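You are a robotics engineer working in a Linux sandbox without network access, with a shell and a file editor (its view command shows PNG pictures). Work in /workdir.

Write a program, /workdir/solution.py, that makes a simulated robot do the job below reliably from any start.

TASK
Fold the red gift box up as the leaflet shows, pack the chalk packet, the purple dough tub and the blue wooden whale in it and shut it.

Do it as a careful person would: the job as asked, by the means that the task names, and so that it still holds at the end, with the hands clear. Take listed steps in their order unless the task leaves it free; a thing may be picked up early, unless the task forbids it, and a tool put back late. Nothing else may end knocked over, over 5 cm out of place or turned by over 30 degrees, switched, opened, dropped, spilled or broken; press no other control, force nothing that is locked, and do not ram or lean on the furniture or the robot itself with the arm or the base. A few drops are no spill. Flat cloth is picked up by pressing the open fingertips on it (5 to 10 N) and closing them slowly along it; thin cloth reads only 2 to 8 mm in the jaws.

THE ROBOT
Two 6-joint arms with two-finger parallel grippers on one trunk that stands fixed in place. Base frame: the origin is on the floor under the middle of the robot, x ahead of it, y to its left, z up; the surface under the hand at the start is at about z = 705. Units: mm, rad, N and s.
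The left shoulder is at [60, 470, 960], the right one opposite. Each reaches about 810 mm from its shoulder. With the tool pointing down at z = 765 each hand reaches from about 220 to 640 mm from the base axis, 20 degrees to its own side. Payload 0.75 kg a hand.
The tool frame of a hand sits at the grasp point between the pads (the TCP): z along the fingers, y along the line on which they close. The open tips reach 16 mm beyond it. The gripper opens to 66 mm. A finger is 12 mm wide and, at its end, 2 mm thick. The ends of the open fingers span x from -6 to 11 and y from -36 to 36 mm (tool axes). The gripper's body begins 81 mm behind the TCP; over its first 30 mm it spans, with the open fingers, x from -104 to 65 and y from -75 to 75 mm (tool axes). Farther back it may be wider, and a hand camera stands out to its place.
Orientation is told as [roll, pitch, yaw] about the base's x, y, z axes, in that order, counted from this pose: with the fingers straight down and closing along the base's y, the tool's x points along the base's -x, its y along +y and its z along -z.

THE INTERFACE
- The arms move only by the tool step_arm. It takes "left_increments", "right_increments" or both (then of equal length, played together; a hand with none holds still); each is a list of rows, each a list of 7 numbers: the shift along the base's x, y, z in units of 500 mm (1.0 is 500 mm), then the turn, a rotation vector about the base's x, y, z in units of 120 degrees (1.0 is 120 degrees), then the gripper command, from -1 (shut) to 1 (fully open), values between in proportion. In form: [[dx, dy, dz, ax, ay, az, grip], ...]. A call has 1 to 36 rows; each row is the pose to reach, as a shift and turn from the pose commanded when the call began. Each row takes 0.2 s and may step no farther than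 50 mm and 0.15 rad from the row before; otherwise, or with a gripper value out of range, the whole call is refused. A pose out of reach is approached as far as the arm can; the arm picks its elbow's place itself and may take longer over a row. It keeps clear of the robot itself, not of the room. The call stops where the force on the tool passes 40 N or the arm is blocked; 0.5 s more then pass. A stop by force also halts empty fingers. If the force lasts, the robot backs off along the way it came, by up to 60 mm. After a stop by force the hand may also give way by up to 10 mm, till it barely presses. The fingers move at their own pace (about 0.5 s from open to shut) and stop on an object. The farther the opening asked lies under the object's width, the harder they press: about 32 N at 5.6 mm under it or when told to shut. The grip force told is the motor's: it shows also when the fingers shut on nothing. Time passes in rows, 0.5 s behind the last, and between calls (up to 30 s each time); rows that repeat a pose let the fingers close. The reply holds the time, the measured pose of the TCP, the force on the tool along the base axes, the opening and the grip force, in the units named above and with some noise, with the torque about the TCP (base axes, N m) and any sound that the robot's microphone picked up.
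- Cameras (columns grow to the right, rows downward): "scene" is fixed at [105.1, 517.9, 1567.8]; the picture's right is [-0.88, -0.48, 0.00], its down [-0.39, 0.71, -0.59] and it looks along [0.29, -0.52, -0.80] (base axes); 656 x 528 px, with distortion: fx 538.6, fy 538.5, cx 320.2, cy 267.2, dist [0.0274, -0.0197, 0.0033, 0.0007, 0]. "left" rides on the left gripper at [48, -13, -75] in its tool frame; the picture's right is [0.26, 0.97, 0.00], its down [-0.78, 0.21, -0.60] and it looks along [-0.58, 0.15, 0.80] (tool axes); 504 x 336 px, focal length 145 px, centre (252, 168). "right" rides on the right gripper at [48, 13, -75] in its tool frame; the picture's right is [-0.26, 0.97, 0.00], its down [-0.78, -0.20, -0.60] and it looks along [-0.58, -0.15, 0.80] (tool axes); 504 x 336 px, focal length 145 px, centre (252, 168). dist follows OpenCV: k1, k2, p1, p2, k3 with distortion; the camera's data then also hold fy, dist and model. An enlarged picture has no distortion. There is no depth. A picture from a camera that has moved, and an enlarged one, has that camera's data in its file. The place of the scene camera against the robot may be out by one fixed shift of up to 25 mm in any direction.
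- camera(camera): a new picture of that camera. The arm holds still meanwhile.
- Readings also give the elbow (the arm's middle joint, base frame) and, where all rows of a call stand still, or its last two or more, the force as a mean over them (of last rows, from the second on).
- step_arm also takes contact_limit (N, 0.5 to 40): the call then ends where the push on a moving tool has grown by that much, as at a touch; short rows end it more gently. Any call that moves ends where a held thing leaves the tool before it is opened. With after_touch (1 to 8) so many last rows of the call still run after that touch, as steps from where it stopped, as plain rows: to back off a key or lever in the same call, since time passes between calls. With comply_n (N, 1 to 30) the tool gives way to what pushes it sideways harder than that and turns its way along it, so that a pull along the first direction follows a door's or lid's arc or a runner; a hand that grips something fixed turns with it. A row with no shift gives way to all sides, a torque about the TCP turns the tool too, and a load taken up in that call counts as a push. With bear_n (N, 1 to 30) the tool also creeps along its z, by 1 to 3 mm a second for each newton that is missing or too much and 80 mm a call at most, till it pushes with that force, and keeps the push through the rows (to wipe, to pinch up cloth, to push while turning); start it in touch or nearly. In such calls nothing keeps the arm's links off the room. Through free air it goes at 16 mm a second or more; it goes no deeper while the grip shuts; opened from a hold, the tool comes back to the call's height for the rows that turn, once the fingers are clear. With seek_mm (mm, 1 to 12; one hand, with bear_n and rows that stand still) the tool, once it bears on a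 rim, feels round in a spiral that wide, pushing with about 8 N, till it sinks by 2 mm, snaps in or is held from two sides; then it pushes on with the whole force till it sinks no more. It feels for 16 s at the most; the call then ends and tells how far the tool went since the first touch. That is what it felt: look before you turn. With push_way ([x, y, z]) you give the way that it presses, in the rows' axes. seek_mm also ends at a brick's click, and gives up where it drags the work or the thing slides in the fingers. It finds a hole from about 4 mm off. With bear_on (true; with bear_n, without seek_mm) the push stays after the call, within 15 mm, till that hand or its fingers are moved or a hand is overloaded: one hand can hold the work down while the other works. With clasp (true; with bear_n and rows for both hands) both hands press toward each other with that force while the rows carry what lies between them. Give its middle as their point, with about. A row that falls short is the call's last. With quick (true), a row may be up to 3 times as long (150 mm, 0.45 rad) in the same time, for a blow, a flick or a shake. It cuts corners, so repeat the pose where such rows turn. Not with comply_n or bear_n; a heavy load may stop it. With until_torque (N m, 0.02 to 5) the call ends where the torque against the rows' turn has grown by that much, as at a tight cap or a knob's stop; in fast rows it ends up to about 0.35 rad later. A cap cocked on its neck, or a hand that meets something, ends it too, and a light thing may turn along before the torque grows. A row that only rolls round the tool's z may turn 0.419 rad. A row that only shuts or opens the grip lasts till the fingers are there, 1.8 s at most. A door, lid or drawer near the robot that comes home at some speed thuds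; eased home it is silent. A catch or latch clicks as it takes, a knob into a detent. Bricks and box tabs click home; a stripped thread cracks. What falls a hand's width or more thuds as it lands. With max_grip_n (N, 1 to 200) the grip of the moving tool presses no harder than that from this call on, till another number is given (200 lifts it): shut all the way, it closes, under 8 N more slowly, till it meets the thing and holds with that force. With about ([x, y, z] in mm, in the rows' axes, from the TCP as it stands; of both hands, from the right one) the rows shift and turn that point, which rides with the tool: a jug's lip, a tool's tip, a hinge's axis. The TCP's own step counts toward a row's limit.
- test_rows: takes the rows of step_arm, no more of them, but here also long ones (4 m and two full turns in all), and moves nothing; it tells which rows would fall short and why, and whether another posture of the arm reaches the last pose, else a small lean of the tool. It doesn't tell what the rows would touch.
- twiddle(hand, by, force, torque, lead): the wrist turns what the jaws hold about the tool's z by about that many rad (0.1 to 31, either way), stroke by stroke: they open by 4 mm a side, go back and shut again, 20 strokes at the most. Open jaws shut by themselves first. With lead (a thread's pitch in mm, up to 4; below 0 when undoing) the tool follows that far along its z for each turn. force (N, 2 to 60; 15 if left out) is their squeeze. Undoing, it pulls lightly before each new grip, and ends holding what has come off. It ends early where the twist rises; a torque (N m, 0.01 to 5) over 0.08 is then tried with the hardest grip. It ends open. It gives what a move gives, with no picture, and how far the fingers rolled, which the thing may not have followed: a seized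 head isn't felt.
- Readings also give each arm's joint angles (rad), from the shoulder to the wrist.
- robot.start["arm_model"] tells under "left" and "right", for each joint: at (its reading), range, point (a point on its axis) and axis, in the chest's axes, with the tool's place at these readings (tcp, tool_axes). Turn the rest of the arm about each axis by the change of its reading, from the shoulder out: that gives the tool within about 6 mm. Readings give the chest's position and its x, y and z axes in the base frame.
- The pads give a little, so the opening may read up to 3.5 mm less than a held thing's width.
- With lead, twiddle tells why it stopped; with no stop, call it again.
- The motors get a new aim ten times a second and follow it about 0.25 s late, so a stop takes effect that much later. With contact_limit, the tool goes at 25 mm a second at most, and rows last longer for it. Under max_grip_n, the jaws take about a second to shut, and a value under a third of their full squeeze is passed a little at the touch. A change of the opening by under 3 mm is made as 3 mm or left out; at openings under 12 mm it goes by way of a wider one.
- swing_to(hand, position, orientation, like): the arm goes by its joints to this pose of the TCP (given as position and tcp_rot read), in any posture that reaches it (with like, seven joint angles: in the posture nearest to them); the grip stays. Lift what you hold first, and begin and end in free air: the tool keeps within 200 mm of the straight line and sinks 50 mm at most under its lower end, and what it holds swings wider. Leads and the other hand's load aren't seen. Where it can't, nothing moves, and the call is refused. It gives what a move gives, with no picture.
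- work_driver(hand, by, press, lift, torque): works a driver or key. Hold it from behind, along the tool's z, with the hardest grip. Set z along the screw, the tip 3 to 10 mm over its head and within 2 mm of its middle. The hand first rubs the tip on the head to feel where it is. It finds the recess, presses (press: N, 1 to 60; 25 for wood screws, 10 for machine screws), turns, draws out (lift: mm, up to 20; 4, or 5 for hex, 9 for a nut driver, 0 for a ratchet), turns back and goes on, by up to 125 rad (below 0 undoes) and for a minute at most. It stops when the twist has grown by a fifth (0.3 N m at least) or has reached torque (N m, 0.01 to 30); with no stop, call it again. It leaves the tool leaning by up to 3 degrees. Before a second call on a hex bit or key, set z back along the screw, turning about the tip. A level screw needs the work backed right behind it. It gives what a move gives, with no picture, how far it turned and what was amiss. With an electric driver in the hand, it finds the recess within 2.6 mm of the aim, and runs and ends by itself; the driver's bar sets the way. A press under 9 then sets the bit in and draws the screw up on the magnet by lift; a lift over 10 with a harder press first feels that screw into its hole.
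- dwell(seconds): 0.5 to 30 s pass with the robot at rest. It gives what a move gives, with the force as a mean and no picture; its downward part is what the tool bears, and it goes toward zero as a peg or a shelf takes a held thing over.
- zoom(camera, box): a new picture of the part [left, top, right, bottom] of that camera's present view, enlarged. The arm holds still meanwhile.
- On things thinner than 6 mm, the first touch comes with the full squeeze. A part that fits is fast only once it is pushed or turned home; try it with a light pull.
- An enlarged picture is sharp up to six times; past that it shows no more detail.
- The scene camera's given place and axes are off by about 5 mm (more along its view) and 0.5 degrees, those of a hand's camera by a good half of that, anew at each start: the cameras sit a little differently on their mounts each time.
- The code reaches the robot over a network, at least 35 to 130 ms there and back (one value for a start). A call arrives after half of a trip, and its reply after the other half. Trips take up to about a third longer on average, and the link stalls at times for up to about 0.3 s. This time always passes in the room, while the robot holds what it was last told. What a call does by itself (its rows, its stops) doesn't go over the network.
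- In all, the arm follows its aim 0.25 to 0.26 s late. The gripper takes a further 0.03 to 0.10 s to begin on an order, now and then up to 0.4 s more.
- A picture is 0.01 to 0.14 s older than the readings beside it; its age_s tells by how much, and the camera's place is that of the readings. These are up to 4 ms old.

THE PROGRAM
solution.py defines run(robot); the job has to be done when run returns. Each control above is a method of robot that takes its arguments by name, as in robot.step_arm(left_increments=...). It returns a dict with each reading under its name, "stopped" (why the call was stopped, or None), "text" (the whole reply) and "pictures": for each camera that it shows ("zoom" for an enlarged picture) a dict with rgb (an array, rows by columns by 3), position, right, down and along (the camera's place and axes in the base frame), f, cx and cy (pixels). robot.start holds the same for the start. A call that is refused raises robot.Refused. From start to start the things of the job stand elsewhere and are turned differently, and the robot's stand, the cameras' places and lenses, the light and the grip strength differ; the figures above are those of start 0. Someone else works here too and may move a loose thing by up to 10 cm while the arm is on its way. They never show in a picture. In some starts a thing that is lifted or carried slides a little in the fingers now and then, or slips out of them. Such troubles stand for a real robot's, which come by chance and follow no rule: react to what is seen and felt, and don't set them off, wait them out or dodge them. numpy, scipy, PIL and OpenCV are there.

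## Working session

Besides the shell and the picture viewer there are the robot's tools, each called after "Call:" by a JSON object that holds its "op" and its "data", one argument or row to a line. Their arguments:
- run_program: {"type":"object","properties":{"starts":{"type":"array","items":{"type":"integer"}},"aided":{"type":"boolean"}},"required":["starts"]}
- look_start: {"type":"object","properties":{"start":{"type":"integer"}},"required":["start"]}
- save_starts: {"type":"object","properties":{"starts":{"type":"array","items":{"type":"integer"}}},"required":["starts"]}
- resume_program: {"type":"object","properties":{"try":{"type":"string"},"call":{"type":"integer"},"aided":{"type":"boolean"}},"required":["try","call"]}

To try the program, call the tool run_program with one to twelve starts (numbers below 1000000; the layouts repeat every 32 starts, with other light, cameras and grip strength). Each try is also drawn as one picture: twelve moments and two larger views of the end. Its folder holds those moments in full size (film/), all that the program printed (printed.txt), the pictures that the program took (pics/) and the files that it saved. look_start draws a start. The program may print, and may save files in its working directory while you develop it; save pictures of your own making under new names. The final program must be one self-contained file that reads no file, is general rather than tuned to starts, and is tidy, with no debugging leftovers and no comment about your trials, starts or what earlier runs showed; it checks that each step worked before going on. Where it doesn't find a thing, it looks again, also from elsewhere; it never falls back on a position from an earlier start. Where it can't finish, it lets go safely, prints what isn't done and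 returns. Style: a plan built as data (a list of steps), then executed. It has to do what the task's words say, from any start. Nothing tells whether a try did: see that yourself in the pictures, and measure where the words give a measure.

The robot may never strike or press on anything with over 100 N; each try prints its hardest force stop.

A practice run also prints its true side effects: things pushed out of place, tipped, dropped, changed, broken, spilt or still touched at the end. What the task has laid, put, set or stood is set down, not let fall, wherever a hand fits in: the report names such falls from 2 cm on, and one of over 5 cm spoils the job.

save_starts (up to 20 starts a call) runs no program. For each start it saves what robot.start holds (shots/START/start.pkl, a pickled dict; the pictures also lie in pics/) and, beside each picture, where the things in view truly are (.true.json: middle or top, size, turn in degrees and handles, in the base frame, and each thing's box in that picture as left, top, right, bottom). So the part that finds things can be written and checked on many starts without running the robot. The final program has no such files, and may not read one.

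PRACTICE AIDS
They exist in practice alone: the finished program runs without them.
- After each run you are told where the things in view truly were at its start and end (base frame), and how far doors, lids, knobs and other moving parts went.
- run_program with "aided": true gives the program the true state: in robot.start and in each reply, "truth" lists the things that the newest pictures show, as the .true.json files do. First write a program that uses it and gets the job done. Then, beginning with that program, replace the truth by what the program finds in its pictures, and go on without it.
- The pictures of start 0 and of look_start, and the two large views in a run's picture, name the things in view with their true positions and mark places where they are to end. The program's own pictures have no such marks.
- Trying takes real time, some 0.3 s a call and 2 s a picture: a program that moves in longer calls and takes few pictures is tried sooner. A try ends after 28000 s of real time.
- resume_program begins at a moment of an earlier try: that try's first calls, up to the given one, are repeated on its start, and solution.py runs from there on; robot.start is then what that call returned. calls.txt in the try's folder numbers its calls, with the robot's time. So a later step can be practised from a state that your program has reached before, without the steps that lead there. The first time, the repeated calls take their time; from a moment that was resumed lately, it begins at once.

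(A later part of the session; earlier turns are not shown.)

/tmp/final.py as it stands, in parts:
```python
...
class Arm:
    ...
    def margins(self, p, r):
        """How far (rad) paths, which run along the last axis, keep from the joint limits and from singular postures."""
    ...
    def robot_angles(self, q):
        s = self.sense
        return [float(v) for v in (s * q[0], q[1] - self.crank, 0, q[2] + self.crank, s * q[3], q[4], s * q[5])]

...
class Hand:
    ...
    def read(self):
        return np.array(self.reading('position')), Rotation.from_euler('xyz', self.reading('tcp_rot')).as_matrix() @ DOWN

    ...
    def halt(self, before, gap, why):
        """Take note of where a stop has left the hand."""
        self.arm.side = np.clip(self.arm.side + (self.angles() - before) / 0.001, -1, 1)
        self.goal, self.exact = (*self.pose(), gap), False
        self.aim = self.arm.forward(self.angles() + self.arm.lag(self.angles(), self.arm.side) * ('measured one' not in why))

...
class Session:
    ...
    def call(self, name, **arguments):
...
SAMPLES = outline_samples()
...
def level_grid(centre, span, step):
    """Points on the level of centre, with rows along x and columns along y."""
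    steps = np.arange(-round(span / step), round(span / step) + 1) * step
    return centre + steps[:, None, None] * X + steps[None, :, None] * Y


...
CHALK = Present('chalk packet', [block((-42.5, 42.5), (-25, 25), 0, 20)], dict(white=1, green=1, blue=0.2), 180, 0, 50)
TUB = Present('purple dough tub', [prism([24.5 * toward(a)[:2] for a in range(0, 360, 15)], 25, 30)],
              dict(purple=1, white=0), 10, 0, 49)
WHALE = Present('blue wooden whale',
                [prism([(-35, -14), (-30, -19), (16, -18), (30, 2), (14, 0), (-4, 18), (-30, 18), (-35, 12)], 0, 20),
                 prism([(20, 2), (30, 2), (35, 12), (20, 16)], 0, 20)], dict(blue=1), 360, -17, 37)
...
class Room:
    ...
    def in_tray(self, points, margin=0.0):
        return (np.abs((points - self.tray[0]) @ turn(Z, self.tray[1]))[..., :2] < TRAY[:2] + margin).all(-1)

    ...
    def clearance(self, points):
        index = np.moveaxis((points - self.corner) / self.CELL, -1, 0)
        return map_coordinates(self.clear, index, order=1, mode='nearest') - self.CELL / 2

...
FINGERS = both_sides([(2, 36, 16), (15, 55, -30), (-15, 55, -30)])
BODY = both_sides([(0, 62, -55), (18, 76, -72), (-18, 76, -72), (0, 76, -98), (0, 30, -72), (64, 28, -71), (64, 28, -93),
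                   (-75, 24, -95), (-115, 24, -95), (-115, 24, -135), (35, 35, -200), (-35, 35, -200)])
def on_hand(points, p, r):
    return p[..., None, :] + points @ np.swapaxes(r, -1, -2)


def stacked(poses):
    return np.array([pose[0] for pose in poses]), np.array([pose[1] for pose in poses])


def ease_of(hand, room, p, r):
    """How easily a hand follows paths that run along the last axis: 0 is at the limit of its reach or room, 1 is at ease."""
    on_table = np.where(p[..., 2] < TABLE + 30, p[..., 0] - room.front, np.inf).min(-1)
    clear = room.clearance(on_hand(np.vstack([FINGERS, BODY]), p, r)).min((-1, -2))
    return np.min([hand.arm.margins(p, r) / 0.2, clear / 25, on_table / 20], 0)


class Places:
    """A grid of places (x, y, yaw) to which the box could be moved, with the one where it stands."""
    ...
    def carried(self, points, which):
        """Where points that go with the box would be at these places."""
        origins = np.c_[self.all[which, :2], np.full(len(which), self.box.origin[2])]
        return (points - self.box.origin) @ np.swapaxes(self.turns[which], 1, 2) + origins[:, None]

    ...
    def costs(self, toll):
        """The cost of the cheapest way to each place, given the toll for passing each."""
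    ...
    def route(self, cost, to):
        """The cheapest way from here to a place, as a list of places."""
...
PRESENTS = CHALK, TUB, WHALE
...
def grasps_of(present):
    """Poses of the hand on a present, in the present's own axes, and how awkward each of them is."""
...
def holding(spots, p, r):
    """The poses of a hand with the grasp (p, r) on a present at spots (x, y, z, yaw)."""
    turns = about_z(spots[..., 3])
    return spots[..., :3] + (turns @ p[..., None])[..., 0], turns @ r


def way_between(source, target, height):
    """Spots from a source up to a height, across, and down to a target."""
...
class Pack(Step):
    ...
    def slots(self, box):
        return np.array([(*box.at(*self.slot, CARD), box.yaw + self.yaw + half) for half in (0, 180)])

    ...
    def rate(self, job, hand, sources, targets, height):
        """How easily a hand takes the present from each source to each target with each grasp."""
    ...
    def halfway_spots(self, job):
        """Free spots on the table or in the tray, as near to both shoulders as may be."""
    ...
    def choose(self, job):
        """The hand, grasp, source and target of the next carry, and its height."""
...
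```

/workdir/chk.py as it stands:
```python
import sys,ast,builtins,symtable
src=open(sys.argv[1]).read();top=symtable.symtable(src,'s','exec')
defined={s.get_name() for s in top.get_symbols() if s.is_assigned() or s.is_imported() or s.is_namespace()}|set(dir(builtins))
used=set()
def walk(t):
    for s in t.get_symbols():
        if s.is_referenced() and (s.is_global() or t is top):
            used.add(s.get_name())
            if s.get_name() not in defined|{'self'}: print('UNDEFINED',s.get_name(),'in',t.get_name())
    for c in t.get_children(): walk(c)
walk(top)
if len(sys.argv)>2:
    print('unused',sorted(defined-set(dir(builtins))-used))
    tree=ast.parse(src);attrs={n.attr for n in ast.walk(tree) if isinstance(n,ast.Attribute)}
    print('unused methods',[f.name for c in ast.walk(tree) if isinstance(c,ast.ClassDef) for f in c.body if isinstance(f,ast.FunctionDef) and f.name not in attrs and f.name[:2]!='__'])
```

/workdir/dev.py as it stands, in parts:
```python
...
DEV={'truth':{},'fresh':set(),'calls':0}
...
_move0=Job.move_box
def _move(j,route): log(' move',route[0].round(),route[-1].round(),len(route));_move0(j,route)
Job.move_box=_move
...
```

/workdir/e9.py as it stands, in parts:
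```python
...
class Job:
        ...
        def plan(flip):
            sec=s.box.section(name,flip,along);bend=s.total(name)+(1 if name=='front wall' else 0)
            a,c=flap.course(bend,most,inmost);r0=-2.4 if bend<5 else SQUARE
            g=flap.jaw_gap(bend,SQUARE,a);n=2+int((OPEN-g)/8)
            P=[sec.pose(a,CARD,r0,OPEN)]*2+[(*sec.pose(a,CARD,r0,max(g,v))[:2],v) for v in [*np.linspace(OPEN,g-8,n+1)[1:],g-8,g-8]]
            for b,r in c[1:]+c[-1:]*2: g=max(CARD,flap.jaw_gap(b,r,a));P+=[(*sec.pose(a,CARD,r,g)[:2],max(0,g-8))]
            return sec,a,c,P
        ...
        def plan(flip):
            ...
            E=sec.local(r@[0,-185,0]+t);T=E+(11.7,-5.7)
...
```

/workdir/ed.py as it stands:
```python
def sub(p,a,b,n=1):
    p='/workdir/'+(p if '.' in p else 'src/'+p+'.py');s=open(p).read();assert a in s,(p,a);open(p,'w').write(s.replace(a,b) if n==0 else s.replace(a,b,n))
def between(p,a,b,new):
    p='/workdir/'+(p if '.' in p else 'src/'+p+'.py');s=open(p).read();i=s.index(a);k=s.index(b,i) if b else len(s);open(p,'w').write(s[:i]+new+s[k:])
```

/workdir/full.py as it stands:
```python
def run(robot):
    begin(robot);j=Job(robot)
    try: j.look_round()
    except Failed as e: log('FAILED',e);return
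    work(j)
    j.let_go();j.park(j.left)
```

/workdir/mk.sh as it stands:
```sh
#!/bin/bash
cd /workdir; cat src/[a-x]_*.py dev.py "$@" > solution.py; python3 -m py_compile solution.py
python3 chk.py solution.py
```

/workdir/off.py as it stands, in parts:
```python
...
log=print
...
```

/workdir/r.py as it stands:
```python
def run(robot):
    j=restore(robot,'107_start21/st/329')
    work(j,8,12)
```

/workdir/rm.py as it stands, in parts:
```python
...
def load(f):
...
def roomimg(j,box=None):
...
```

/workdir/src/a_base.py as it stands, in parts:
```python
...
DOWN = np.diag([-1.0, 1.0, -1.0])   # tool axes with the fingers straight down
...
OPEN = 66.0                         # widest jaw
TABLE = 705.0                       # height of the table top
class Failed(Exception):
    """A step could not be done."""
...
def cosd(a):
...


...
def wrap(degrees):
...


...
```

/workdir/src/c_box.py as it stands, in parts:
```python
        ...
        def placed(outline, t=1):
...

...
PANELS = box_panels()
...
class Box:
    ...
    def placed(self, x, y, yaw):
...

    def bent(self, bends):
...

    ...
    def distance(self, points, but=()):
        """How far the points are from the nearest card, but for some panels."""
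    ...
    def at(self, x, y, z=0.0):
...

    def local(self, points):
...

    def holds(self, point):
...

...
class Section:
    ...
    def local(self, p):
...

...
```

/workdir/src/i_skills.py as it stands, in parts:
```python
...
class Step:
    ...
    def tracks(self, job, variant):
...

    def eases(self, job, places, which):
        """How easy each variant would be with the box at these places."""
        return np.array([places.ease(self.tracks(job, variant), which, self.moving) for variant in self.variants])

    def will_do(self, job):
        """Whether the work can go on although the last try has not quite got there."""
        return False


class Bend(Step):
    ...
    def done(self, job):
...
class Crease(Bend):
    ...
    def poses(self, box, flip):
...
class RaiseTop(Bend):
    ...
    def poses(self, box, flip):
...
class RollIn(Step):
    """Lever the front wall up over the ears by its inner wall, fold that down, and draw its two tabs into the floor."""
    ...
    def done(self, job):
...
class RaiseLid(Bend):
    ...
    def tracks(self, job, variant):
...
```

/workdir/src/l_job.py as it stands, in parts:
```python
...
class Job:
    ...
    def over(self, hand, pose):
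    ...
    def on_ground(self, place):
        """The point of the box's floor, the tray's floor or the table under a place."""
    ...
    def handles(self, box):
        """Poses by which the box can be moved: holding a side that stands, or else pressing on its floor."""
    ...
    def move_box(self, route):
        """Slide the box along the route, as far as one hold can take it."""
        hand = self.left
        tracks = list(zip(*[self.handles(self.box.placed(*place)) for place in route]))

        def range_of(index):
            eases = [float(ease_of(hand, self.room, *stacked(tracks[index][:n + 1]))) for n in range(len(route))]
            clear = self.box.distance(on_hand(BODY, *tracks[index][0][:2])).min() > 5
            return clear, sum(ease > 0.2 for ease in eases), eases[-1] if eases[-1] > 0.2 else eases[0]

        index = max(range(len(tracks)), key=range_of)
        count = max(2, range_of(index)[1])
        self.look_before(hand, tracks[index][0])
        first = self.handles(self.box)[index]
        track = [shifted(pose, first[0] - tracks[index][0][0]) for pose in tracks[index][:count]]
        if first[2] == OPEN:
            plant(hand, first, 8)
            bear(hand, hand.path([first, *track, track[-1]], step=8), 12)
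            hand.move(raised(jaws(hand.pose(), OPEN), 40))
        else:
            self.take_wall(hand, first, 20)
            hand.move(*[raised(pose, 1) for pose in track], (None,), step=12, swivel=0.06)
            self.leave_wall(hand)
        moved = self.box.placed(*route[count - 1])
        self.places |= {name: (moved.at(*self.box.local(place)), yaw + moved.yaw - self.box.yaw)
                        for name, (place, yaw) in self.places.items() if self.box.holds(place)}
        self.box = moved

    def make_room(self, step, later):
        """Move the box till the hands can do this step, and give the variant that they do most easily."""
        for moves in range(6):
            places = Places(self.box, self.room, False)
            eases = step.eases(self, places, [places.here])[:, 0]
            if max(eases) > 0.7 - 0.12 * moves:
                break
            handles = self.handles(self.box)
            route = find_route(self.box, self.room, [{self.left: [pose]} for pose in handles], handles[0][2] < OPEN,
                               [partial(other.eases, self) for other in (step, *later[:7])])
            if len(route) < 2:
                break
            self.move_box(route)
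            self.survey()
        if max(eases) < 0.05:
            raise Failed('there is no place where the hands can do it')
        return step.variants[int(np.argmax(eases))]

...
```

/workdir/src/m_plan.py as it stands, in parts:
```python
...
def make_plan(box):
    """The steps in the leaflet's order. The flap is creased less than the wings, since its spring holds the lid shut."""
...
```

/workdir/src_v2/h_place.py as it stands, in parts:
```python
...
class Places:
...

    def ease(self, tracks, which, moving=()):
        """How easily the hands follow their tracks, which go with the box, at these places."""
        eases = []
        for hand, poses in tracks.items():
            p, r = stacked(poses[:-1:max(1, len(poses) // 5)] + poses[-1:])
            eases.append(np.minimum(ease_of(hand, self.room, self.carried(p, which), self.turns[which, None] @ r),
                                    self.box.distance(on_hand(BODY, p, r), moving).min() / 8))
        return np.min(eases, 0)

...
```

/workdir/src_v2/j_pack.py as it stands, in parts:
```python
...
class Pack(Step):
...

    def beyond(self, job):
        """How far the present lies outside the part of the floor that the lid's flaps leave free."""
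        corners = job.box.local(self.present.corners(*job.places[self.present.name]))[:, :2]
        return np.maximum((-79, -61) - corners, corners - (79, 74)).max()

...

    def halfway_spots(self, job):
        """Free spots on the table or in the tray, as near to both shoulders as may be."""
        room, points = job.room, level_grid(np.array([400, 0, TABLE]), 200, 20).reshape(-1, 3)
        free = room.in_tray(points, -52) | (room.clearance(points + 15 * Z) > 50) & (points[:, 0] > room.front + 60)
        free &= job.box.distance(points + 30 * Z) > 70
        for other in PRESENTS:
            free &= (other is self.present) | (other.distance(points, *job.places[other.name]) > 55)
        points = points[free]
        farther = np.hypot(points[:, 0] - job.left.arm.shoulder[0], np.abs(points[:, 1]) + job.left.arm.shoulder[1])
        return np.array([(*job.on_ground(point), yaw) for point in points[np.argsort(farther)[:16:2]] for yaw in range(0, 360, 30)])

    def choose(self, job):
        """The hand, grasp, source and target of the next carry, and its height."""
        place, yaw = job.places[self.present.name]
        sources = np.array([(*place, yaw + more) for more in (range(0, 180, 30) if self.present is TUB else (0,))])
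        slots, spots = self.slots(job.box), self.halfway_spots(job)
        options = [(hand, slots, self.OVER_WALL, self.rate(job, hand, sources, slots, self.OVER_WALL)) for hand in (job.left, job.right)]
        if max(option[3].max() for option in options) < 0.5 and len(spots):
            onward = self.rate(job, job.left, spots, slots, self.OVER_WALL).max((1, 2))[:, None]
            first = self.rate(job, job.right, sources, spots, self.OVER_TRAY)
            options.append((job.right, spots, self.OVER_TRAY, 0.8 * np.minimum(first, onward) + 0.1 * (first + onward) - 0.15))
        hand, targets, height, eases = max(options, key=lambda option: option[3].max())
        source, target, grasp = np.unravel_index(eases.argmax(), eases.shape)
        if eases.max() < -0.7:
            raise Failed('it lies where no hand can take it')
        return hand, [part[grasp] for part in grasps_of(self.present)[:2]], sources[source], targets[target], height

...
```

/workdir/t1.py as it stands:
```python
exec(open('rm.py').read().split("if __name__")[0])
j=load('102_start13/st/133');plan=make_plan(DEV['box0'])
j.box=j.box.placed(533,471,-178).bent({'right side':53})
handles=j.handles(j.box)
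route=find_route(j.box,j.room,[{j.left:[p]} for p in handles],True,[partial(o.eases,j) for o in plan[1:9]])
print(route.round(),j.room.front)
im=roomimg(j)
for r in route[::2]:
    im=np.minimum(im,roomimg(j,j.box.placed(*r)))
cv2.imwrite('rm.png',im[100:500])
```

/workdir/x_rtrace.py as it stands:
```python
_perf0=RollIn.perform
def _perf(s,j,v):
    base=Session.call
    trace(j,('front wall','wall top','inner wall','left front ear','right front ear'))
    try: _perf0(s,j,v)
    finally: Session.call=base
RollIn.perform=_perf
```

View /workdir/f.png

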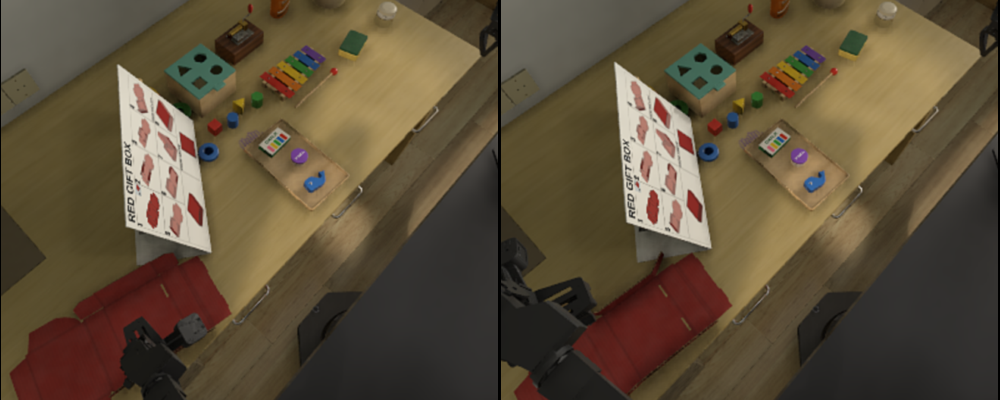

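```bash
cd /workdir && python3 - <<'E'
from ed import sub,between
between('h_place','    def crowding(self):','    def costs(self','''    def crowding(self):
        """By how much (mm) the box comes too near to other things, and to the table's edge, at each place."""
        which, frames = np.arange(len(self.all)), self.box.frames()
        outline = np.vstack(self.box.corners() + [SAMPLES[name][0][4::12] @ frames[name][0].T + frames[name][1] for name in PANELS])
        middles = self.carried(np.array([self.box.origin, self.box.at(0, 90)]), which)
        corners = self.carried(self.box.corners(['floor'])[0], which)
        return np.maximum(0, [32 - self.room.clearance(self.carried(outline, which)).min(1),
                              np.maximum(self.room.front + 85 - middles[..., 0].min(1),
                                         (self.room.front + 10 - corners[..., 0].min(1)) / 4)])

''')
sub('h_place','''    crowding = places.crowding()
    toll = np.where(crowding < crowding[places.here] + 10, crowding, np.inf)
''','''    near, over = places.crowding()
    crowding = near / 8 + over / 3
    toll = np.where((near <= max(14, near[places.here])) & (over <= max(70, over[places.here])), crowding, np.inf)
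''')
sub('b_arm','''        self.session.call('swing_to', hand=self.name, position=self.aim[0].tolist(), like=self.arm.robot_angles(q),
                          orientation=Rotation.from_matrix(self.aim[1] @ DOWN).as_euler('xyz').tolist())
''','''        stopped = self.session.call('swing_to', hand=self.name, position=self.aim[0].tolist(), like=self.arm.robot_angles(q),
                                    orientation=Rotation.from_matrix(self.aim[1] @ DOWN).as_euler('xyz').tolist())['stopped']
        if stopped:
            self.halt(before, self.goal[2], stopped)
            raise Failed('the arm met something on its way')
''')
sub('l_job','if max(eases) > 0.7 - 0.12 * moves:','if max(eases) > 0.55 - 0.1 * moves:')
sub('i_skills','''    def lift_by_edge(self''','''    def tracks(self, job, flip):
        """The coming stroke, and the last one."""
        return {job.left: self.poses(job.box, flip)[::4] + self.poses(job.box.bent({self.panel: self.goal - 15}), flip)[-1:]}

    def lift_by_edge(self''')
E
./mk.sh r.py; python3 t1.py; grep -n "swing_to" runs/102_start13/log.txt | head -3; cat sim.py | head -60
```

```text
[[ 533.  471. -178.]
 [ 513.  491.  167.]
 [ 513.  491.  152.]] 384.3483353153936
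58:  call 292 swing_to stopped passed its limit at 40 N  
from d62 import *
class H:
    def __init__(s,arm): s.arm=arm
def fake(s):
    D,L,R=load(s);j=Job.__new__(Job);j.left,j.right=H(L),H(R);rd,bd=ld(f'v/room{s}.pkl')
    j.room=Room.__new__(Room);j.room.__dict__.update(rd);j.box=Box(bd['origin'],bd['axes']);j.box=j.box.placed(*j.box.origin[:2],j.box.yaw);return j
def simulate(j,plan):
    out=[]
    def move(route):
        tracks=list(zip(*[j.handles(j.box.placed(*p)) for p in route]))
        n=max(2,max(sum(float(ease_of(j.left,j.room,*stacked(t[:n+1])))>.2 for n in range(len(route))) for t in tracks))
        j.box=j.box.placed(*route[n-1]);out.append('>%d,%d/%d%s'%(*route[n-1][:2],wrap(route[n-1][2]),'' if n==len(route) else '..'))
    j.move_box=move;j.survey=lambda:0
    for i,st in enumerate(plan):
        states={Crease:[{getattr(st,'panel',0):b} for b in {'wall top':(12,32),'front wall':(20,45)}.get(getattr(st,'panel',0),(20,40,85) if j.box.bends.get(getattr(st,'panel',0),0)<5 else(85,))],FirmRoot:[{'wall top':70,'inner wall':30}],SweepEar:[{getattr(st,'panel',0):72}],TuckEar:[{getattr(st,'panel',0):92}],RollIn:[{'front wall':90,'wall top':90,'inner wall':90,'left side':90,'right side':90,'left front ear':90,'right front ear':90}],RaiseLid:[{'back wall':45,'lid':13}]}.get(type(st),[{}])
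        e=9
        for b in states:
            try: v=j.make_room(st,plan[i+1:])
            except Failed: out.append('FAIL');v=st.variants[0]
            P=Places(j.box,j.room,False);e=min(e,st.eases(j,P,[P.here]).max());j.box=j.box.bent(b)
        if isinstance(st,RaiseLid): out.append(str(v));j.box=j.box.placed(*j.box.at(0,v[3])[:2],j.box.yaw)
        out.append('%d:%.1f'%(i,e) if e<.7 else '%d'%i)
    return out
if __name__=='__main__':
    for s in SS:
        j=fake(s);t0=time.time();print(s,'%d,%d/%d'%(*j.box.origin[:2],j.box.yaw),*simulate(j,make_plan(j.box)),'%.0fs'%(time.time()-t0))
```

```bash
cd /workdir && cat d62.py | head -20; ls v | head -5; ls v | wc -l; cat > t2.py <<'E'
exec(open('rm.py').read().split("if __name__")[0])
j=load('102_start27/st/727');plan=make_plan(DEV['box0'])
print(j.box.origin,j.box.yaw,{k:round(v) for k,v in j.box.bends.items()},j.places,j.room.front)
cv2.imwrite('rm.png',roomimg(j)[100:500])
E
python3 t2.py; sed -n '/mark 727/,$p' runs/102_start27/log.txt | sed 's/  */ /g' | cut -c1-160 | head -12
```

```text
from off import *
SS=(4,10,15,18,22,28,29,5)
def load(s):
    D=ld(f'runs/062_start{s}/D.pkl');A=[]
    for d in D['arms']: a=Arm.__new__(Arm);a.__dict__.update(d);A.append(a)
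    return D,*A
if __name__=='__main__':
    ims=[]
    for s in (10,15,28):
        D,L,R=load(s);ims+=[gam(p['rgb'],1.2) for p in(D['room'][0],D['room'][1],D['survey'],D['tray'])]
        print(D['survey']['rgb'].shape,D['survey']['f'],D['tray']['f'])
    save('v/m.png',grid(ims,4))
a.png
b.png
f0.png
f1.png
f10.png
33
[399.  232.9 705. ] 172.28134570160077 {'floor': 0, 'front wall': 90, 'wall top': 84, 'inner wall': 96, 'back wall': 44, 'lid': 8, 'lid flap': 84, 'right side': 87, 'right front ear': 90, 'right back ear': 91, 'right lid wing': 99, 'left side': 91, 'left front ear': 90, 'left back ear': 94, 'left lid wing': 97} {'chalk packet': (array([ 529.8, -105.5,  710. ]), np.float64(85.5)), 'purple dough tub': (array([ 442.6, -102.5,  710. ]), 0), 'blue wooden whale': (array([362.1, -73.4, 710. ]), np.float64(252.5))} 289.7799626430828
== mark 727 18 pack the chalk packet t1541
 move [399. 233. 172.] [419. 173. 337.] 12
 l 731 1.00 396,232/172 [ 8 3 -1] 
 S 746 0.94 422,165/-22 [11 2 -1] 
 try 1 ease 2.6
 f 751 cp 110 (array([ 525., -106.]), 90) (array([-7., -4., 10.]), -90, 0)
 MISHAP 751 it lies where no hand can take it
 S 755 0.94 422,165/-22 [11 2 0] 
 try 1 ease 2.6
 f 760 cp 110 (array([ 525., -106.]), 90) (array([-7., -4., 10.]), -90, 0)
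 MISHAP 760 it lies where no hand can take it
 S 764 0.94 422,165/-22 [11 2 0] 
```

View /workdir/rm.png

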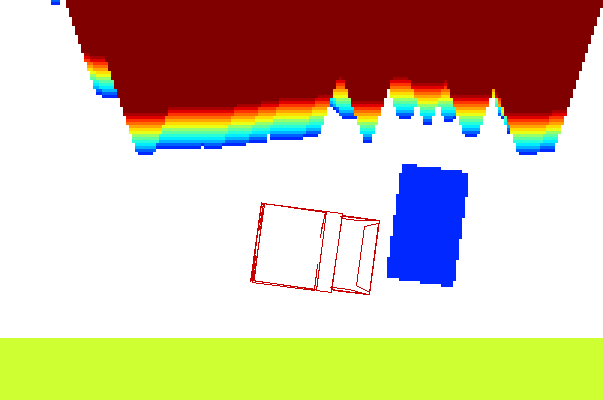

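```bash
cd /workdir && cat > t2.py <<'E'
exec(open('rm.py').read().split("if __name__")[0])
j=load('102_start27/st/727');plan=make_plan(DEV['box0'])
j.box=j.box.placed(422,165,-22);j.places['chalk packet']=(np.array([525,-106,710.]),90)
s=plan[18];src=np.array([[525,-106,710,90.]]);slots=s.slots(j.box);spots=s.halfway_spots(j)
print(len(spots),spots[::12])
p,r,c=grasps_of(CHALK)
for h in (j.left,j.right):
    print(h.name,'direct',s.rate(j,h,src,slots,68).max())
    P,R=holding(src[0],p,r)
    m=h.arm.margins(P[:,None],R[:,None])/.2;b=on_hand(BODY,P,R)
    print(' reach',m.round(1));print(' room',(j.room.clearance(b).min(-1)/25).round(1));
    for o in (TUB,WHALE): print(' oth',(0.3+o.distance(on_hand(FINGERS - np.sign(FINGERS) * Y * (OPEN - 58) / 2,P,R),*j.places[o.name]).min(-1)/15).round(1))
E
python3 t2.py
```

```text
72 [[560.  40. 705.   0.]
 [580.  40. 705.   0.]
 [580.  60. 705.   0.]
 [580. 100. 705.   0.]
 [580. 120. 705.   0.]
 [600. 140. 705.   0.]]
left direct -2.42785842972679
 reach [ -5.9  -6.7  -5.1  -3.9  -4.7  -3.2  -8.1  -8.9  -7.3  -2.5  -3.3  -1.8 -10.3 -11.   -9.5  -5.9  -5.1  -6.7  -8.1  -7.3  -8.9  -3.9  -3.2  -4.7 -10.3  -9.5 -11.   -2.5  -1.8  -3.3]
 room [1.7 1.7 1.5 1.7 1.6 1.4 1.5 1.5 1.4 1.3 1.3 1.2 0.9 0.8 1.1 1.7 1.5 1.7 1.7 1.4 1.6 1.5 1.4 1.5 1.3 1.2 1.5 0.8 0.7 1. ]
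 oth [1.8 2.  1.5 1.5 2.  1.1 1.6 2.  1.2 1.3 2.  0.8 1.7 2.  1.2 1.8 1.5 2.  1.6 1.2 2.  1.5 1.1 2.  1.7 1.2 2.  1.3 0.8 2. ]
 oth [6.9 7.6 6.5 6.5 7.1 6.2 7.3 8.  6.8 6.2 6.7 5.9 7.5 8.2 7.  6.9 6.5 7.6 7.3 6.8 8.  6.5 6.2 7.1 7.5 7.  8.1 6.2 5.9 6.7]
right direct -1.579449521739951
 reach [ 0.1 -1.3  0.7 -2.  -2.8 -1.3  0.9  0.4  1.4 -3.5 -4.3 -2.7  1.1  0.7  1.5  0.1  0.7 -1.3  0.9  1.4  0.4 -2.  -1.3 -2.8  1.1  1.5  0.7 -3.5 -2.7 -4.3]
 room [1.7 1.7 1.5 1.7 1.6 1.4 1.5 1.5 1.4 1.3 1.3 1.2 0.9 0.8 1.1 1.7 1.5 1.7 1.7 1.4 1.6 1.5 1.4 1.5 1.3 1.2 1.5 0.8 0.7 1. ]
 oth [1.8 2.  1.5 1.5 2.  1.1 1.6 2.  1.2 1.3 2.  0.8 1.7 2.  1.2 1.8 1.5 2.  1.6 1.2 2.  1.5 1.1 2.  1.7 1.2 2.  1.3 0.8 2. ]
 oth [6.9 7.6 6.5 6.5 7.1 6.2 7.3 8.  6.8 6.2 6.7 5.9 7.5 8.2 7.  6.9 6.5 7.6 7.3 6.8 8.  6.5 6.2 7.1 7.5 7.  8.1 6.2 5.9 6.7]
```

```bash
cd /workdir && python3 - <<'E'
from ed import sub,between
sub('h_place','''    def ease(self, tracks''','''    def seen_from(self, points, which):
        """Where fixed points would be against the box as it stands, were it at these places."""
        origins = np.c_[self.all[which, :2], np.full(len(which), self.box.origin[2])]
        return (points - origins[:, None]) @ self.turns[which] + self.box.origin

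    def ease(self, tracks''')
between('j_pack','    def eases(self','    def beyond','''    def eases(self, job, places, which):
        """The lid must not stand between the box and the tray, and a spot that both hands reach should stay free."""
        points, eases = self.free_spots(job)
        free = job.box.distance(places.seen_from(points[:12] + 30 * Z, which)) > 80
        return np.minimum(super().eases(job, places, which),
                          np.minimum(0.9 + 2 * cosd(places.all[which, 2]), np.max(free * eases[:12], 1, initial=0.1)))

''')
between('j_pack','    def halfway_spots','    def choose','''    def free_spots(self, job):
        """Spots on the table or in the tray where only the box may be in the way, and how easily both hands reach them."""
        room, points = job.room, level_grid(np.array([400, 0, TABLE]), 200, 20).reshape(-1, 3)
        free = room.in_tray(points, -52) | (room.clearance(points + 15 * Z) > 50) & (points[:, 0] > room.front + 50)
        for other in PRESENTS:
            free &= (other is self.present) | (other.distance(points, *job.places[other.name]) > 55)
        points = points[free]
        eases = (720 - np.hypot(points[:, 0] - job.left.arm.shoulder[0], np.abs(points[:, 1]) + job.left.arm.shoulder[1])) / 60
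        return points[np.argsort(-eases)], -np.sort(-eases)

    def halfway_spots(self, job):
        points = self.free_spots(job)[0]
        points = points[job.box.distance(points + 30 * Z) > 70]
        return np.array([(*job.on_ground(point), yaw) for point in points[:12:2] for yaw in range(0, 360, 30)])

''')
E
./mk.sh r.py; cat > sim.py <<'E'
import time,glob
exec(open('rm.py').read().split("if __name__")[0])
log=lambda *a:0
def simulate(j,plan):
    out=[]
    def move(route):
        tracks=list(zip(*[j.handles(j.box.placed(*p)) for p in route]))
        n=max(2,max(sum(float(ease_of(j.left,j.room,*stacked(t[:n+1])))>.2 for n in range(len(route))) for t in tracks))
        moved=j.box.placed(*route[n-1])
        j.places|={name:(moved.at(*j.box.local(place)),yaw+moved.yaw-j.box.yaw) for name,(place,yaw) in j.places.items() if j.box.holds(place)}
        j.box=moved;out.append('>%d,%d/%d%s'%(*route[n-1][:2],wrap(route[n-1][2]),'' if n==len(route) else '..'))
    j.move_box=move;j.survey=lambda:0
    for i,st in enumerate(plan):
        pn=getattr(st,'panel',0)
        states={Crease:[{pn:b} for b in {'inner wall':(12,25,37),'front wall':(20,50)}.get(pn,(22,50,85) if j.box.bends.get(pn,0)<5 else(85,))],RaiseTop:[{'wall top':48}],SweepEar:[{pn:72}],TuckEar:[{pn:92}],RollIn:[RollIn.STATES[0]],RaiseLid:[{'back wall':45,'lid':13}]}.get(type(st),[{}])
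        e=9
        for b in states:
            try: v=j.make_room(st,plan[i+1:])
            except Failed: out.append('FAIL');v=st.variants[0]
            P=Places(j.box,j.room,False);e=min(e,st.eases(j,P,[P.here]).max());j.box=j.box.bent(b)
        if isinstance(st,RaiseLid): out.append(str(v));j.box=j.box.placed(*j.box.at(0,v[3])[:2],j.box.yaw)
        if isinstance(st,Pack):
            for _ in range(3):
                try: hand,g,src,tg,h=st.choose(j)
                except Failed: out.append('NOHAND');break
                p,r=holding(way_between(src,tg,h),*g);out.append('%s%.1f'%(hand.name[0].upper(),hand.arm.margins(p,r)/.2));j.places[st.present.name]=(tg[:3],tg[3])
                if st.done(j): break
        out.append('%d:%.1f'%(i,e) if e<.55 else '%d'%i)
    return out
if __name__=='__main__':
    for r in sys.argv[1:]:
        for d in sorted(glob.glob('runs/%s*'%r)):
            m=min(int(f.split('/')[-1][:-4]) for f in glob.glob(d+'/st/[0-9]*.pkl'))
            j=load('%s/st/%d'%(d[5:],m));t0=time.time();print(d[9:],'%d,%d/%d'%(*j.box.origin[:2],j.box.yaw),*simulate(j,make_plan(j.box)),'%.0fs'%(time.time()-t0),flush=True)
E
python3 sim.py 102
```

```text
start10 323,358/-158 0 >363,358/-98 1 2 3 4 5 >323,398/-173 6 7 8 9 >383,398/171 10 11 12 >383,458/-173 13 14 15 16 >343,398/171 ('left', 1, 0, 120) 17 >346,259/-38.. L-0.0 18 L1.0 19 L0.8 20 >346,219/-8 21 7s
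start13 528,332/167 >488,512/167 0 >508,492/152 1 2 3 4 >508,432/-162 5 6 7 8 9 10 11 >588,612/152 12 13 14 15 16 >508,292/167 ('left', 1, 0, 120) 17 >503,275/-72 R0.1 L1.1 18 R1.1 L1.4 19 R0.5 L0.6 20 >503,115/-12 21 16s
start21 481,391/176 >481,531/176 0 1 2 3 4 5 6 7 8 9 10 11 12 13 14 15 16 >441,311/161 ('left', 1, 0, 120) 17 >462,177/-18 R0.6 L1.1 18 R1.0 L1.1 19 R1.0 L0.9 20 21 11s
start27 471,398/-178 >431,338/-178 0 1 2 3 4 5 6 7 8 9 10 11 >411,478/-178 12 13 14 15 16 >411,358/166 ('left', 1, 0, 120) 17 >423,202/-13 R0.9 L1.9 18 R1.0 L1.9 19 L0.7 20 21 9s
start4 453,304/-17 >473,484/-17 0 1 2 3 4 5 6 7 8 9 10 11 >593,364/42 12 13 14 15 16 >453,324/162 ('left', 1, 0, 120) 17 >477,169/-17 R0.5 L1.1 18 R1.1 L0.8 19 R0.9 L0.9 20 21 11s
start6 473,374/-170 0 1 2 3 4 5 6 7 8 9 10 11 >553,254/24 12 13 14 15 16 >493,334/159 ('left', 1, 0, 120) 17 >512,222/69 R0.6 L1.5 18 R1.0 L1.7 19 R1.1 L1.1 20 >432,162/-5 21 12s
```

```bash
cd /workdir && python3 - <<'E'
from ed import sub
sub('h_place','near <= max(14, near','near <= max(10, near')
sub('l_job','''            if max(eases) > 0.55 - 0.1 * moves:''','''            if max(eases) > 0.55 - 0.1 * moves and arrived:''')
sub('l_job','''        for moves in range(6):
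            places''','''        arrived = True
        for moves in range(6):
            places''')
sub('l_job','''            self.move_box(route)
''','''            arrived = self.move_box(route)
''')
sub('l_job','''        """Slide the box along the route, as far as one hold can take it."""''','''        """Slide the box along the route, as far as one hold can take it. True if that is about all the way."""''')
sub('l_job','''        self.box = moved
''','''        self.box = moved
        return count >= len(route) - 1
''')
sub('sim.py',"'' if n==len(route) else '..'))","'' if n==len(route) else '..'));return n>=len(route)-1")
sub('dev.py',"len(route));_move0(j,route)","len(route));return _move0(j,route)")
E
./mk.sh x_trace.py x_rtrace.py full.py; python3 sim.py 102_start10 102_start13
```

```text
start10 323,358/-158 0 >363,358/-98 1 2 3 4 5 >323,398/-173 6 7 8 9 >383,398/171 10 11 12 >383,458/-173 13 14 15 16 >343,398/171 ('left', 1, 0, 120) 17 >346,259/-38.. >326,239/-8 L-0.0 18 L1.0 19 L0.8 20 21 6s
start13 528,332/167 >488,512/167 0 >508,492/152 1 2 3 4 >508,432/-162 5 6 7 8 9 10 11 >588,612/152 12 13 14 15 16 >508,292/167 ('left', 1, 0, 120) 17 >503,275/-72 R0.1 L1.1 18 R1.1 L1.4 19 R0.5 L0.6 20 >503,115/-12 21 15s
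```

Call:
{"op": "run_program", "data": {
  "starts": [45,59,36,42],
  "aided": true
}}

```text
start 45: the program ran to its end; ended at 1875 s after 912 calls; force stops 0; side effects: none; picture: runs/109_start45/film.png
truly, at the start (base frame, mm): red gift box middle [520.0, 326.0, 706.0], turned 168.0 degrees; chalk packet middle [618.0, -125.0, 720.0], turned -88.0 degrees; red gift box inside top [519.0, 325.0, 708.0], turned 168.0 degrees; purple dough tub middle [531.0, -130.0, 725.0], turned -93.0 degrees; blue wooden whale middle [449.0, -111.0, 720.0], turned -101.0 degrees; red gift box right back ear middle [384.0, 250.0, 706.0], turned to 0.0 degrees (shut 90.0, open 0.0); red gift box right lid wing middle [374.0, 150.0, 706.0], turned to 0.0 degrees (shut 90.0, open 0.0); red gift box right side middle [405.0, 350.0, 706.0], turned to 0.0 degrees (shut 90.0, open 0.0); red gift box back wall middle [499.0, 226.0, 706.0], turned to -0.0 degrees (shut 90.0, open 0.0); red gift box lid middle [479.0, 131.0, 706.0], turned to -0.0 degrees (shut 90.0, open 0.0); red gift box lid flap middle [460.0, 41.0, 706.0], turned to 0.0 degrees (shut 90.0, open 0.0); red gift box right front ear middle [426.0, 450.0, 706.0], turned to -0.0 degrees (shut 90.0, open 0.0); red gift box left lid wing middle [583.0, 106.0, 706.0], turned to 0.0 degrees (shut 90.0, open 0.0); tray of presents middle [532.0, -120.0, 712.0], turned -93.0 degrees; red gift box left back ear middle [614.0, 203.0, 706.0], turned to 0.0 degrees (shut 90.0, open 0.0); red gift box front wall middle [541.0, 426.0, 706.0], turned to -0.0 degrees (shut 90.0, open 0.0)
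truly, at the end (base frame, mm): red gift box middle [550.0, 319.0, 706.0], turned 64.0 degrees; chalk packet middle [538.0, 293.0, 718.0], turned -25.0 degrees; red gift box inside top [548.0, 320.0, 708.0], turned 64.0 degrees; purple dough tub middle [531.0, -130.0, 725.0], turned -93.0 degrees; blue wooden whale middle [449.0, -111.0, 720.0], turned -101.0 degrees; red gift box lid flap middle [385.0, 398.0, 872.0], turned to 81.8 degrees (shut 90.0, open 0.0); red gift box right lid wing middle [458.0, 458.0, 813.0], turned to 95.3 degrees (shut 90.0, open 0.0); red gift box lid middle [409.0, 387.0, 799.0], turned to 10.9 degrees (shut 90.0, open 0.0); red gift box left lid wing middle [385.0, 304.0, 813.0], turned to 96.7 degrees (shut 90.0, open 0.0); red gift box right back ear middle [511.0, 408.0, 733.0], turned to 90.0 degrees (shut 90.0, open 0.0); red gift box back wall middle [464.0, 360.0, 724.0], turned to 43.1 degrees (shut 90.0, open 0.0); red gift box left back ear middle [456.0, 294.0, 733.0], turned to 88.0 degrees (shut 90.0, open 0.0); red gift box right side middle [590.0, 402.0, 732.0], turned to 88.8 degrees (shut 90.0, open 0.0); red gift box left side middle [510.0, 236.0, 732.0], turned to 88.9 degrees (shut 90.0, open 0.0); red gift box wall top middle [616.0, 288.0, 758.0], turned to 82.5 degrees (shut 90.0, open 0.0)
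truly, parts that move: red gift box right back ear turns from 90 (shut) to 0 (open) degrees: 0 at the start, -14.8 to 151.2 on the way, 90 at the end; red gift box right lid wing turns from 90 (shut) to 0 (open) degrees: 0 at the start, 0 to 159.5 on the way, 95.3 at the end; red gift box right side turns from 90 (shut) to 0 (open) degrees: 0 at the start, 0 to 141.6 on the way, 88.8 at the end; red gift box back wall turns from 90 (shut) to 0 (open) degrees: -0 at the start, -1.3 to 71.7 on the way, 43.1 at the end; red gift box lid turns from 90 (shut) to 0 (open) degrees: -0 at the start, -0.4 to 26 on the way, 10.9 at the end; red gift box lid flap turns from 90 (shut) to 0 (open) degrees: 0 at the start, 0 to 151.9 on the way, 81.8 at the end; red gift box right front ear turns from 90 (shut) to 0 (open) degrees: -0 at the start, -14.9 to 140.6 on the way, 89.6 at the end; red gift box left lid wing turns from 90 (shut) to 0 (open) degrees: 0 at the start, 0 to 161.8 on the way, 96.7 at the end

start 59: the program ran to its end; ended at 1848 s after 880 calls; force stops 3, the hardest at 46 N; side effects: none; picture: runs/109_start59/film.png
truly, at the start (base frame, mm): red gift box middle [463.0, 394.0, 706.0], turned -179.0 degrees; chalk packet middle [521.0, -107.0, 720.0], turned -94.0 degrees; red gift box inside top [463.0, 393.0, 708.0], turned -179.0 degrees; purple dough tub middle [435.0, -104.0, 725.0], turned -99.0 degrees; blue wooden whale middle [355.0, -77.0, 720.0], turned -107.0 degrees; red gift box right back ear middle [349.0, 290.0, 706.0], turned to 0.0 degrees (shut 90.0, open 0.0); red gift box right side middle [346.0, 392.0, 706.0], turned to 0.0 degrees (shut 90.0, open 0.0); red gift box back wall middle [465.0, 292.0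, 706.0], turned to -0.0 degrees (shut 90.0, open 0.0); red gift box right lid wing middle [361.0, 190.0, 706.0], turned to 0.0 degrees (shut 90.0, open 0.0); red gift box lid middle [467.0, 195.0, 706.0], turned to 0.0 degrees (shut 90.0, open 0.0); red gift box right front ear middle [344.0, 494.0, 706.0], turned to -0.0 degrees (shut 90.0, open 0.0); red gift box front wall middle [461.0, 497.0, 706.0], turned to -0.0 degrees (shut 90.0, open 0.0); red gift box left back ear middle [582.0, 295.0, 706.0], turned to 0.0 degrees (shut 90.0, open 0.0); red gift box left side middle [581.0, 397.0, 706.0], turned to 0.0 degrees (shut 90.0, open 0.0); red gift box wall top middle [461.0, 525.0, 706.0], turned to -0.0 degrees (shut 90.0, open 0.0); red gift box inner wall middle [460.0, 554.0, 706.0], turned to -0.0 degrees (shut 90.0, open 0.0)
truly, at the end (base frame, mm): red gift box middle [431.0, 196.0, 706.0], turned -25.0 degrees; chalk packet middle [403.0, 207.0, 718.0], turned -115.0 degrees; red gift box inside top [432.0, 197.0, 708.0], turned -25.0 degrees; red gift box left lid wing middle [355.0, 235.0, 737.0], turned to 93.4 degrees (shut 90.0, open 0.0); red gift box left side middle [348.0, 234.0, 732.0], turned to 89.6 degrees (shut 90.0, open 0.0); sponge middle [585.0, -585.0, 721.0]; red gift box back wall middle [464.0, 266.0, 732.0], turned to 87.6 degrees (shut 90.0, open 0.0); glockenspiel mallet middle [562.0, -370.0, 713.0], turned -90.0 degrees; red gift box lid middle [434.0, 202.0, 757.0], turned to 92.9 degrees (shut 90.0, open 0.0); red gift box right back ear middle [519.0, 236.0, 732.0], turned to 90.1 degrees (shut 90.0, open 0.0); dial middle [585.0, -760.0, 753.0], turned to 0.0 degrees (shut 0.0, open 355.0); right birch drawer middle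 [431.0, -599.0, 591.0], slid to 0.0 (shut 0.0, open 304.0)
truly, parts that move: red gift box right back ear turns from 90 (shut) to 0 (open) degrees: 0 at the start, -14.4 to 152.6 on the way, 90.1 at the end; red gift box right side turns from 90 (shut) to 0 (open) degrees: 0 at the start, 0 to 141.4 on the way, 89.6 at the end; red gift box back wall turns from 90 (shut) to 0 (open) degrees: -0 at the start, -1.2 to 90.5 on the way, 87.6 at the end; red gift box right lid wing turns from 90 (shut) to 0 (open) degrees: 0 at the start, 0 to 157.8 on the way, 94.3 at the end; red gift box lid turns from 90 (shut) to 0 (open) degrees: 0 at the start, -0.4 to 92.9 on the way, 92.9 at the end; red gift box right front ear turns from 90 (shut) to 0 (open) degrees: -0 at the start, -14.5 to 138.6 on the way, 89.6 at the end; red gift box front wall turns from 90 (shut) to 0 (open) degrees: -0 at the start, -0.3 to 90.5 on the way, 89.5 at the end; red gift box left back ear turns from 90 (shut) to 0 (open) degrees: 0 at the start, -14.8 to 152.6 on the way, 90.1 at the end

start 36: the program ran to its end; ended at 713 s after 359 calls; force stops 0; side effects: none; picture: runs/109_start36/film.png
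truly, at the start (base frame, mm): red gift box middle [451.0, 311.0, 706.0], turned -17.0 degrees; chalk packet middle [596.0, -128.0, 720.0], turned -86.0 degrees; red gift box inside top [451.0, 313.0, 708.0], turned -17.0 degrees; purple dough tub middle [510.0, -137.0, 725.0], turned -91.0 degrees; blue wooden whale middle [427.0, -120.0, 720.0], turned -99.0 degrees; red gift box wall top middle [412.0, 186.0, 706.0], turned to -0.0 degrees (shut 90.0, open 0.0); red gift box inner wall middle [404.0, 159.0, 706.0], turned to -0.0 degrees (shut 90.0, open 0.0); red gift box front wall middle [421.0, 214.0, 706.0], turned to -0.0 degrees (shut 90.0, open 0.0); red gift box left front ear middle [309.0, 248.0, 706.0], turned to -0.0 degrees (shut 90.0, open 0.0); tray of presents middle [510.0, -127.0, 712.0], turned -91.0 degrees; red gift box left side middle [339.0, 346.0, 706.0], turned to -0.0 degrees (shut 90.0, open 0.0); red gift box right front ear middle [532.0, 179.0, 706.0], turned to -0.0 degrees (shut 90.0, open 0.0); red gift box right side middle [563.0, 277.0, 706.0], turned to 0.0 degrees (shut 90.0, open 0.0); red gift box back wall middle [481.0, 409.0, 706.0], turned to -0.0 degrees (shut 90.0, open 0.0); red gift box left back ear middle [370.0, 443.0, 706.0], turned to 0.0 degrees (shut 90.0, open 0.0); red gift box right back ear middle [593.0, 374.0, 706.0], turned to 0.0 degrees (shut 90.0, open 0.0)
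truly, at the end (base frame, mm): red gift box middle [488.0, 460.0, 707.0], turned 23.0 degrees; chalk packet middle [596.0, -128.0, 720.0], turned -86.0 degrees; red gift box inside top [488.0, 461.0, 708.0], turned 23.0 degrees; purple dough tub middle [510.0, -137.0, 725.0], turned -91.0 degrees; blue wooden whale middle [427.0, -120.0, 720.0], turned -99.0 degrees; red gift box left back ear middle [393.0, 505.0, 738.0], turned to 79.3 degrees (shut 90.0, open 0.0); red gift box left side middle [398.0, 422.0, 731.0], turned to 76.8 degrees (shut 90.0, open 0.0); red gift box left lid wing middle [311.0, 605.0, 707.0], turned to 0.2 degrees (shut 90.0, open 0.0); red gift box back wall middle [448.0, 554.0, 707.0], turned to 0.0 degrees (shut 90.0, open 0.0); red gift box right back ear middle [524.0, 561.0, 739.0], turned to 77.0 degrees (shut 90.0, open 0.0); red gift box lid middle [411.0, 643.0, 707.0], turned to -0.0 degrees (shut 90.0, open 0.0); red gift box left front ear middle [455.0, 360.0, 738.0], turned to 77.7 degrees (shut 90.0, open 0.0); red gift box lid flap middle [375.0, 728.0, 707.0], turned to 0.0 degrees (shut 90.0, open 0.0); red gift box right side middle [579.0, 498.0, 731.0], turned to 73.6 degrees (shut 90.0, open 0.0); red gift box right front ear middle [587.0, 412.0, 739.0], turned to 70.7 degrees (shut 90.0, open 0.0); red gift box right lid wing middle [507.0, 688.0, 707.0], turned to 0.2 degrees (shut 90.0, open 0.0)
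truly, parts that move: red gift box wall top turns from 90 (shut) to 0 (open) degrees: -0 at the start, -5.4 to 5.2 on the way, 0.5 at the end; red gift box inner wall turns from 90 (shut) to 0 (open) degrees: -0 at the start, -0 to 55 on the way, 11 at the end; red gift box front wall turns from 90 (shut) to 0 (open) degrees: -0 at the start, -3.2 to 0.4 on the way, 0 at the end; red gift box left front ear turns from 90 (shut) to 0 (open) degrees: -0 at the start, -9.4 to 143.2 on the way, 77.7 at the end; red gift box left side turns from 90 (shut) to 0 (open) degrees: -0 at the start, -0 to 140.7 on the way, 76.8 at the end; red gift box right front ear turns from 90 (shut) to 0 (open) degrees: -0 at the start, -14.9 to 130.6 on the way, 70.7 at the end; red gift box right side turns from 90 (shut) to 0 (open) degrees: 0 at the start, 0 to 141.8 on the way, 73.6 at the end; red gift box back wall turns from 90 (shut) to 0 (open) degrees: -0 at the start, -0.1 to 0.2 on the way, 0 at the end

start 42: the program ran to its end; ended at 1590 s after 739 calls; force stops 0; side effects: block cube was pushed out of place; ring blue was pushed out of place; gift tray was pushed out of place; picture: runs/109_start42/film.png
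truly, at the start (base frame, mm): red gift box middle [314.0, 355.0, 706.0], turned -158.0 degrees; chalk packet middle [242.0, -59.0, 720.0], turned 103.0 degrees; red gift box inside top [314.0, 353.0, 708.0], turned -158.0 degrees; purple dough tub middle [326.0, -38.0, 725.0], turned 98.0 degrees; blue wooden whale middle [411.0, -42.0, 720.0], turned 90.0 degrees; tray of presents middle [327.0, -48.0, 712.0], turned 98.0 degrees; red gift box right lid wing middle [292.0, 127.0, 706.0], turned to 0.0 degrees (shut 90.0, open 0.0); red gift box lid flap middle [424.0, 85.0, 706.0], turned to 0.0 degrees (shut 90.0, open 0.0); red gift box left side middle [422.0, 399.0, 706.0], turned to 0.0 degrees (shut 90.0, open 0.0); red gift box left front ear middle [383.0, 494.0, 706.0], turned to -0.0 degrees (shut 90.0, open 0.0); red gift box front wall middle [275.0, 450.0, 706.0], turned to -0.0 degrees (shut 90.0, open 0.0); red gift box lid middle [389.0, 170.0, 706.0], turned to 0.0 degrees (shut 90.0, open 0.0); red gift box wall top middle [264.0, 476.0, 706.0], turned to -0.0 degrees (shut 90.0, open 0.0); red gift box right back ear middle [244.0, 216.0, 706.0], turned to 0.0 degrees (shut 90.0, open 0.0); red gift box inner wall middle [254.0, 503.0, 706.0], turned to 0.0 degrees (shut 90.0, open 0.0); red gift box left back ear middle [461.0, 305.0, 706.0], turned to 0.0 degrees (shut 90.0, open 0.0)
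truly, at the end (base frame, mm): red gift box middle [354.0, 222.0, 706.0], turned -16.0 degrees; red gift box inside top [354.0, 223.0, 708.0], turned -16.0 degrees; purple dough tub middle [178.0, -119.0, 725.0], turned 119.0 degrees; blue wooden whale middle [257.0, -92.0, 720.0], turned 111.0 degrees; red gift box lid flap middle [406.0, 409.0, 865.0], turned to 82.1 degrees (shut 90.0, open 0.0); red gift box left lid wing middle [312.0, 388.0, 810.0], turned to 94.9 degrees (shut 90.0, open 0.0); red gift box lid middle [397.0, 377.0, 795.0], turned to 7.2 degrees (shut 90.0, open 0.0); red gift box right lid wing middle [475.0, 342.0, 810.0], turned to 97.3 degrees (shut 90.0, open 0.0); sponge middle [485.0, -535.0, 721.0]; red gift box left back ear middle [313.0, 309.0, 732.0], turned to 90.6 degrees (shut 90.0, open 0.0); red gift box back wall middle [380.0, 314.0, 724.0], turned to 42.0 degrees (shut 90.0, open 0.0); dial middle [485.0, -710.0, 753.0], turned to 0.0 degrees (shut 0.0, open 355.0); glockenspiel mallet middle [462.0, -320.0, 713.0], turned -90.0 degrees; kitchen timer middle [485.0, -710.0, 722.0], turned -100.0 degrees; red gift box right back ear middle [434.0, 274.0, 732.0], turned to 93.1 degrees (shut 90.0, open 0.0); red gift box left side middle [266.0, 246.0, 732.0], turned to 90.8 degrees (shut 90.0, open 0.0)
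truly, parts that move: red gift box right lid wing turns from 90 (shut) to 0 (open) degrees: 0 at the start, 0 to 162.3 on the way, 97.3 at the end; red gift box lid flap turns from 90 (shut) to 0 (open) degrees: 0 at the start, 0 to 145.4 on the way, 82.1 at the end; red gift box left side turns from 90 (shut) to 0 (open) degrees: 0 at the start, 0 to 145.4 on the way, 90.8 at the end; red gift box left front ear turns from 90 (shut) to 0 (open) degrees: -0 at the start, -21 to 133.8 on the way, 89.6 at the end; red gift box front wall turns from 90 (shut) to 0 (open) degrees: -0 at the start, -0.2 to 93.1 on the way, 89.5 at the end; red gift box lid turns from 90 (shut) to 0 (open) degrees: 0 at the start, -0.6 to 19.5 on the way, 7.2 at the end; red gift box wall top turns from 90 (shut) to 0 (open) degrees: -0 at the start, -0.3 to 109.2 on the way, 83.5 at the end; red gift box right back ear turns from 90 (shut) to 0 (open) degrees: 0 at the start, -6.5 to 155.9 on the way, 93.1 at the end
```

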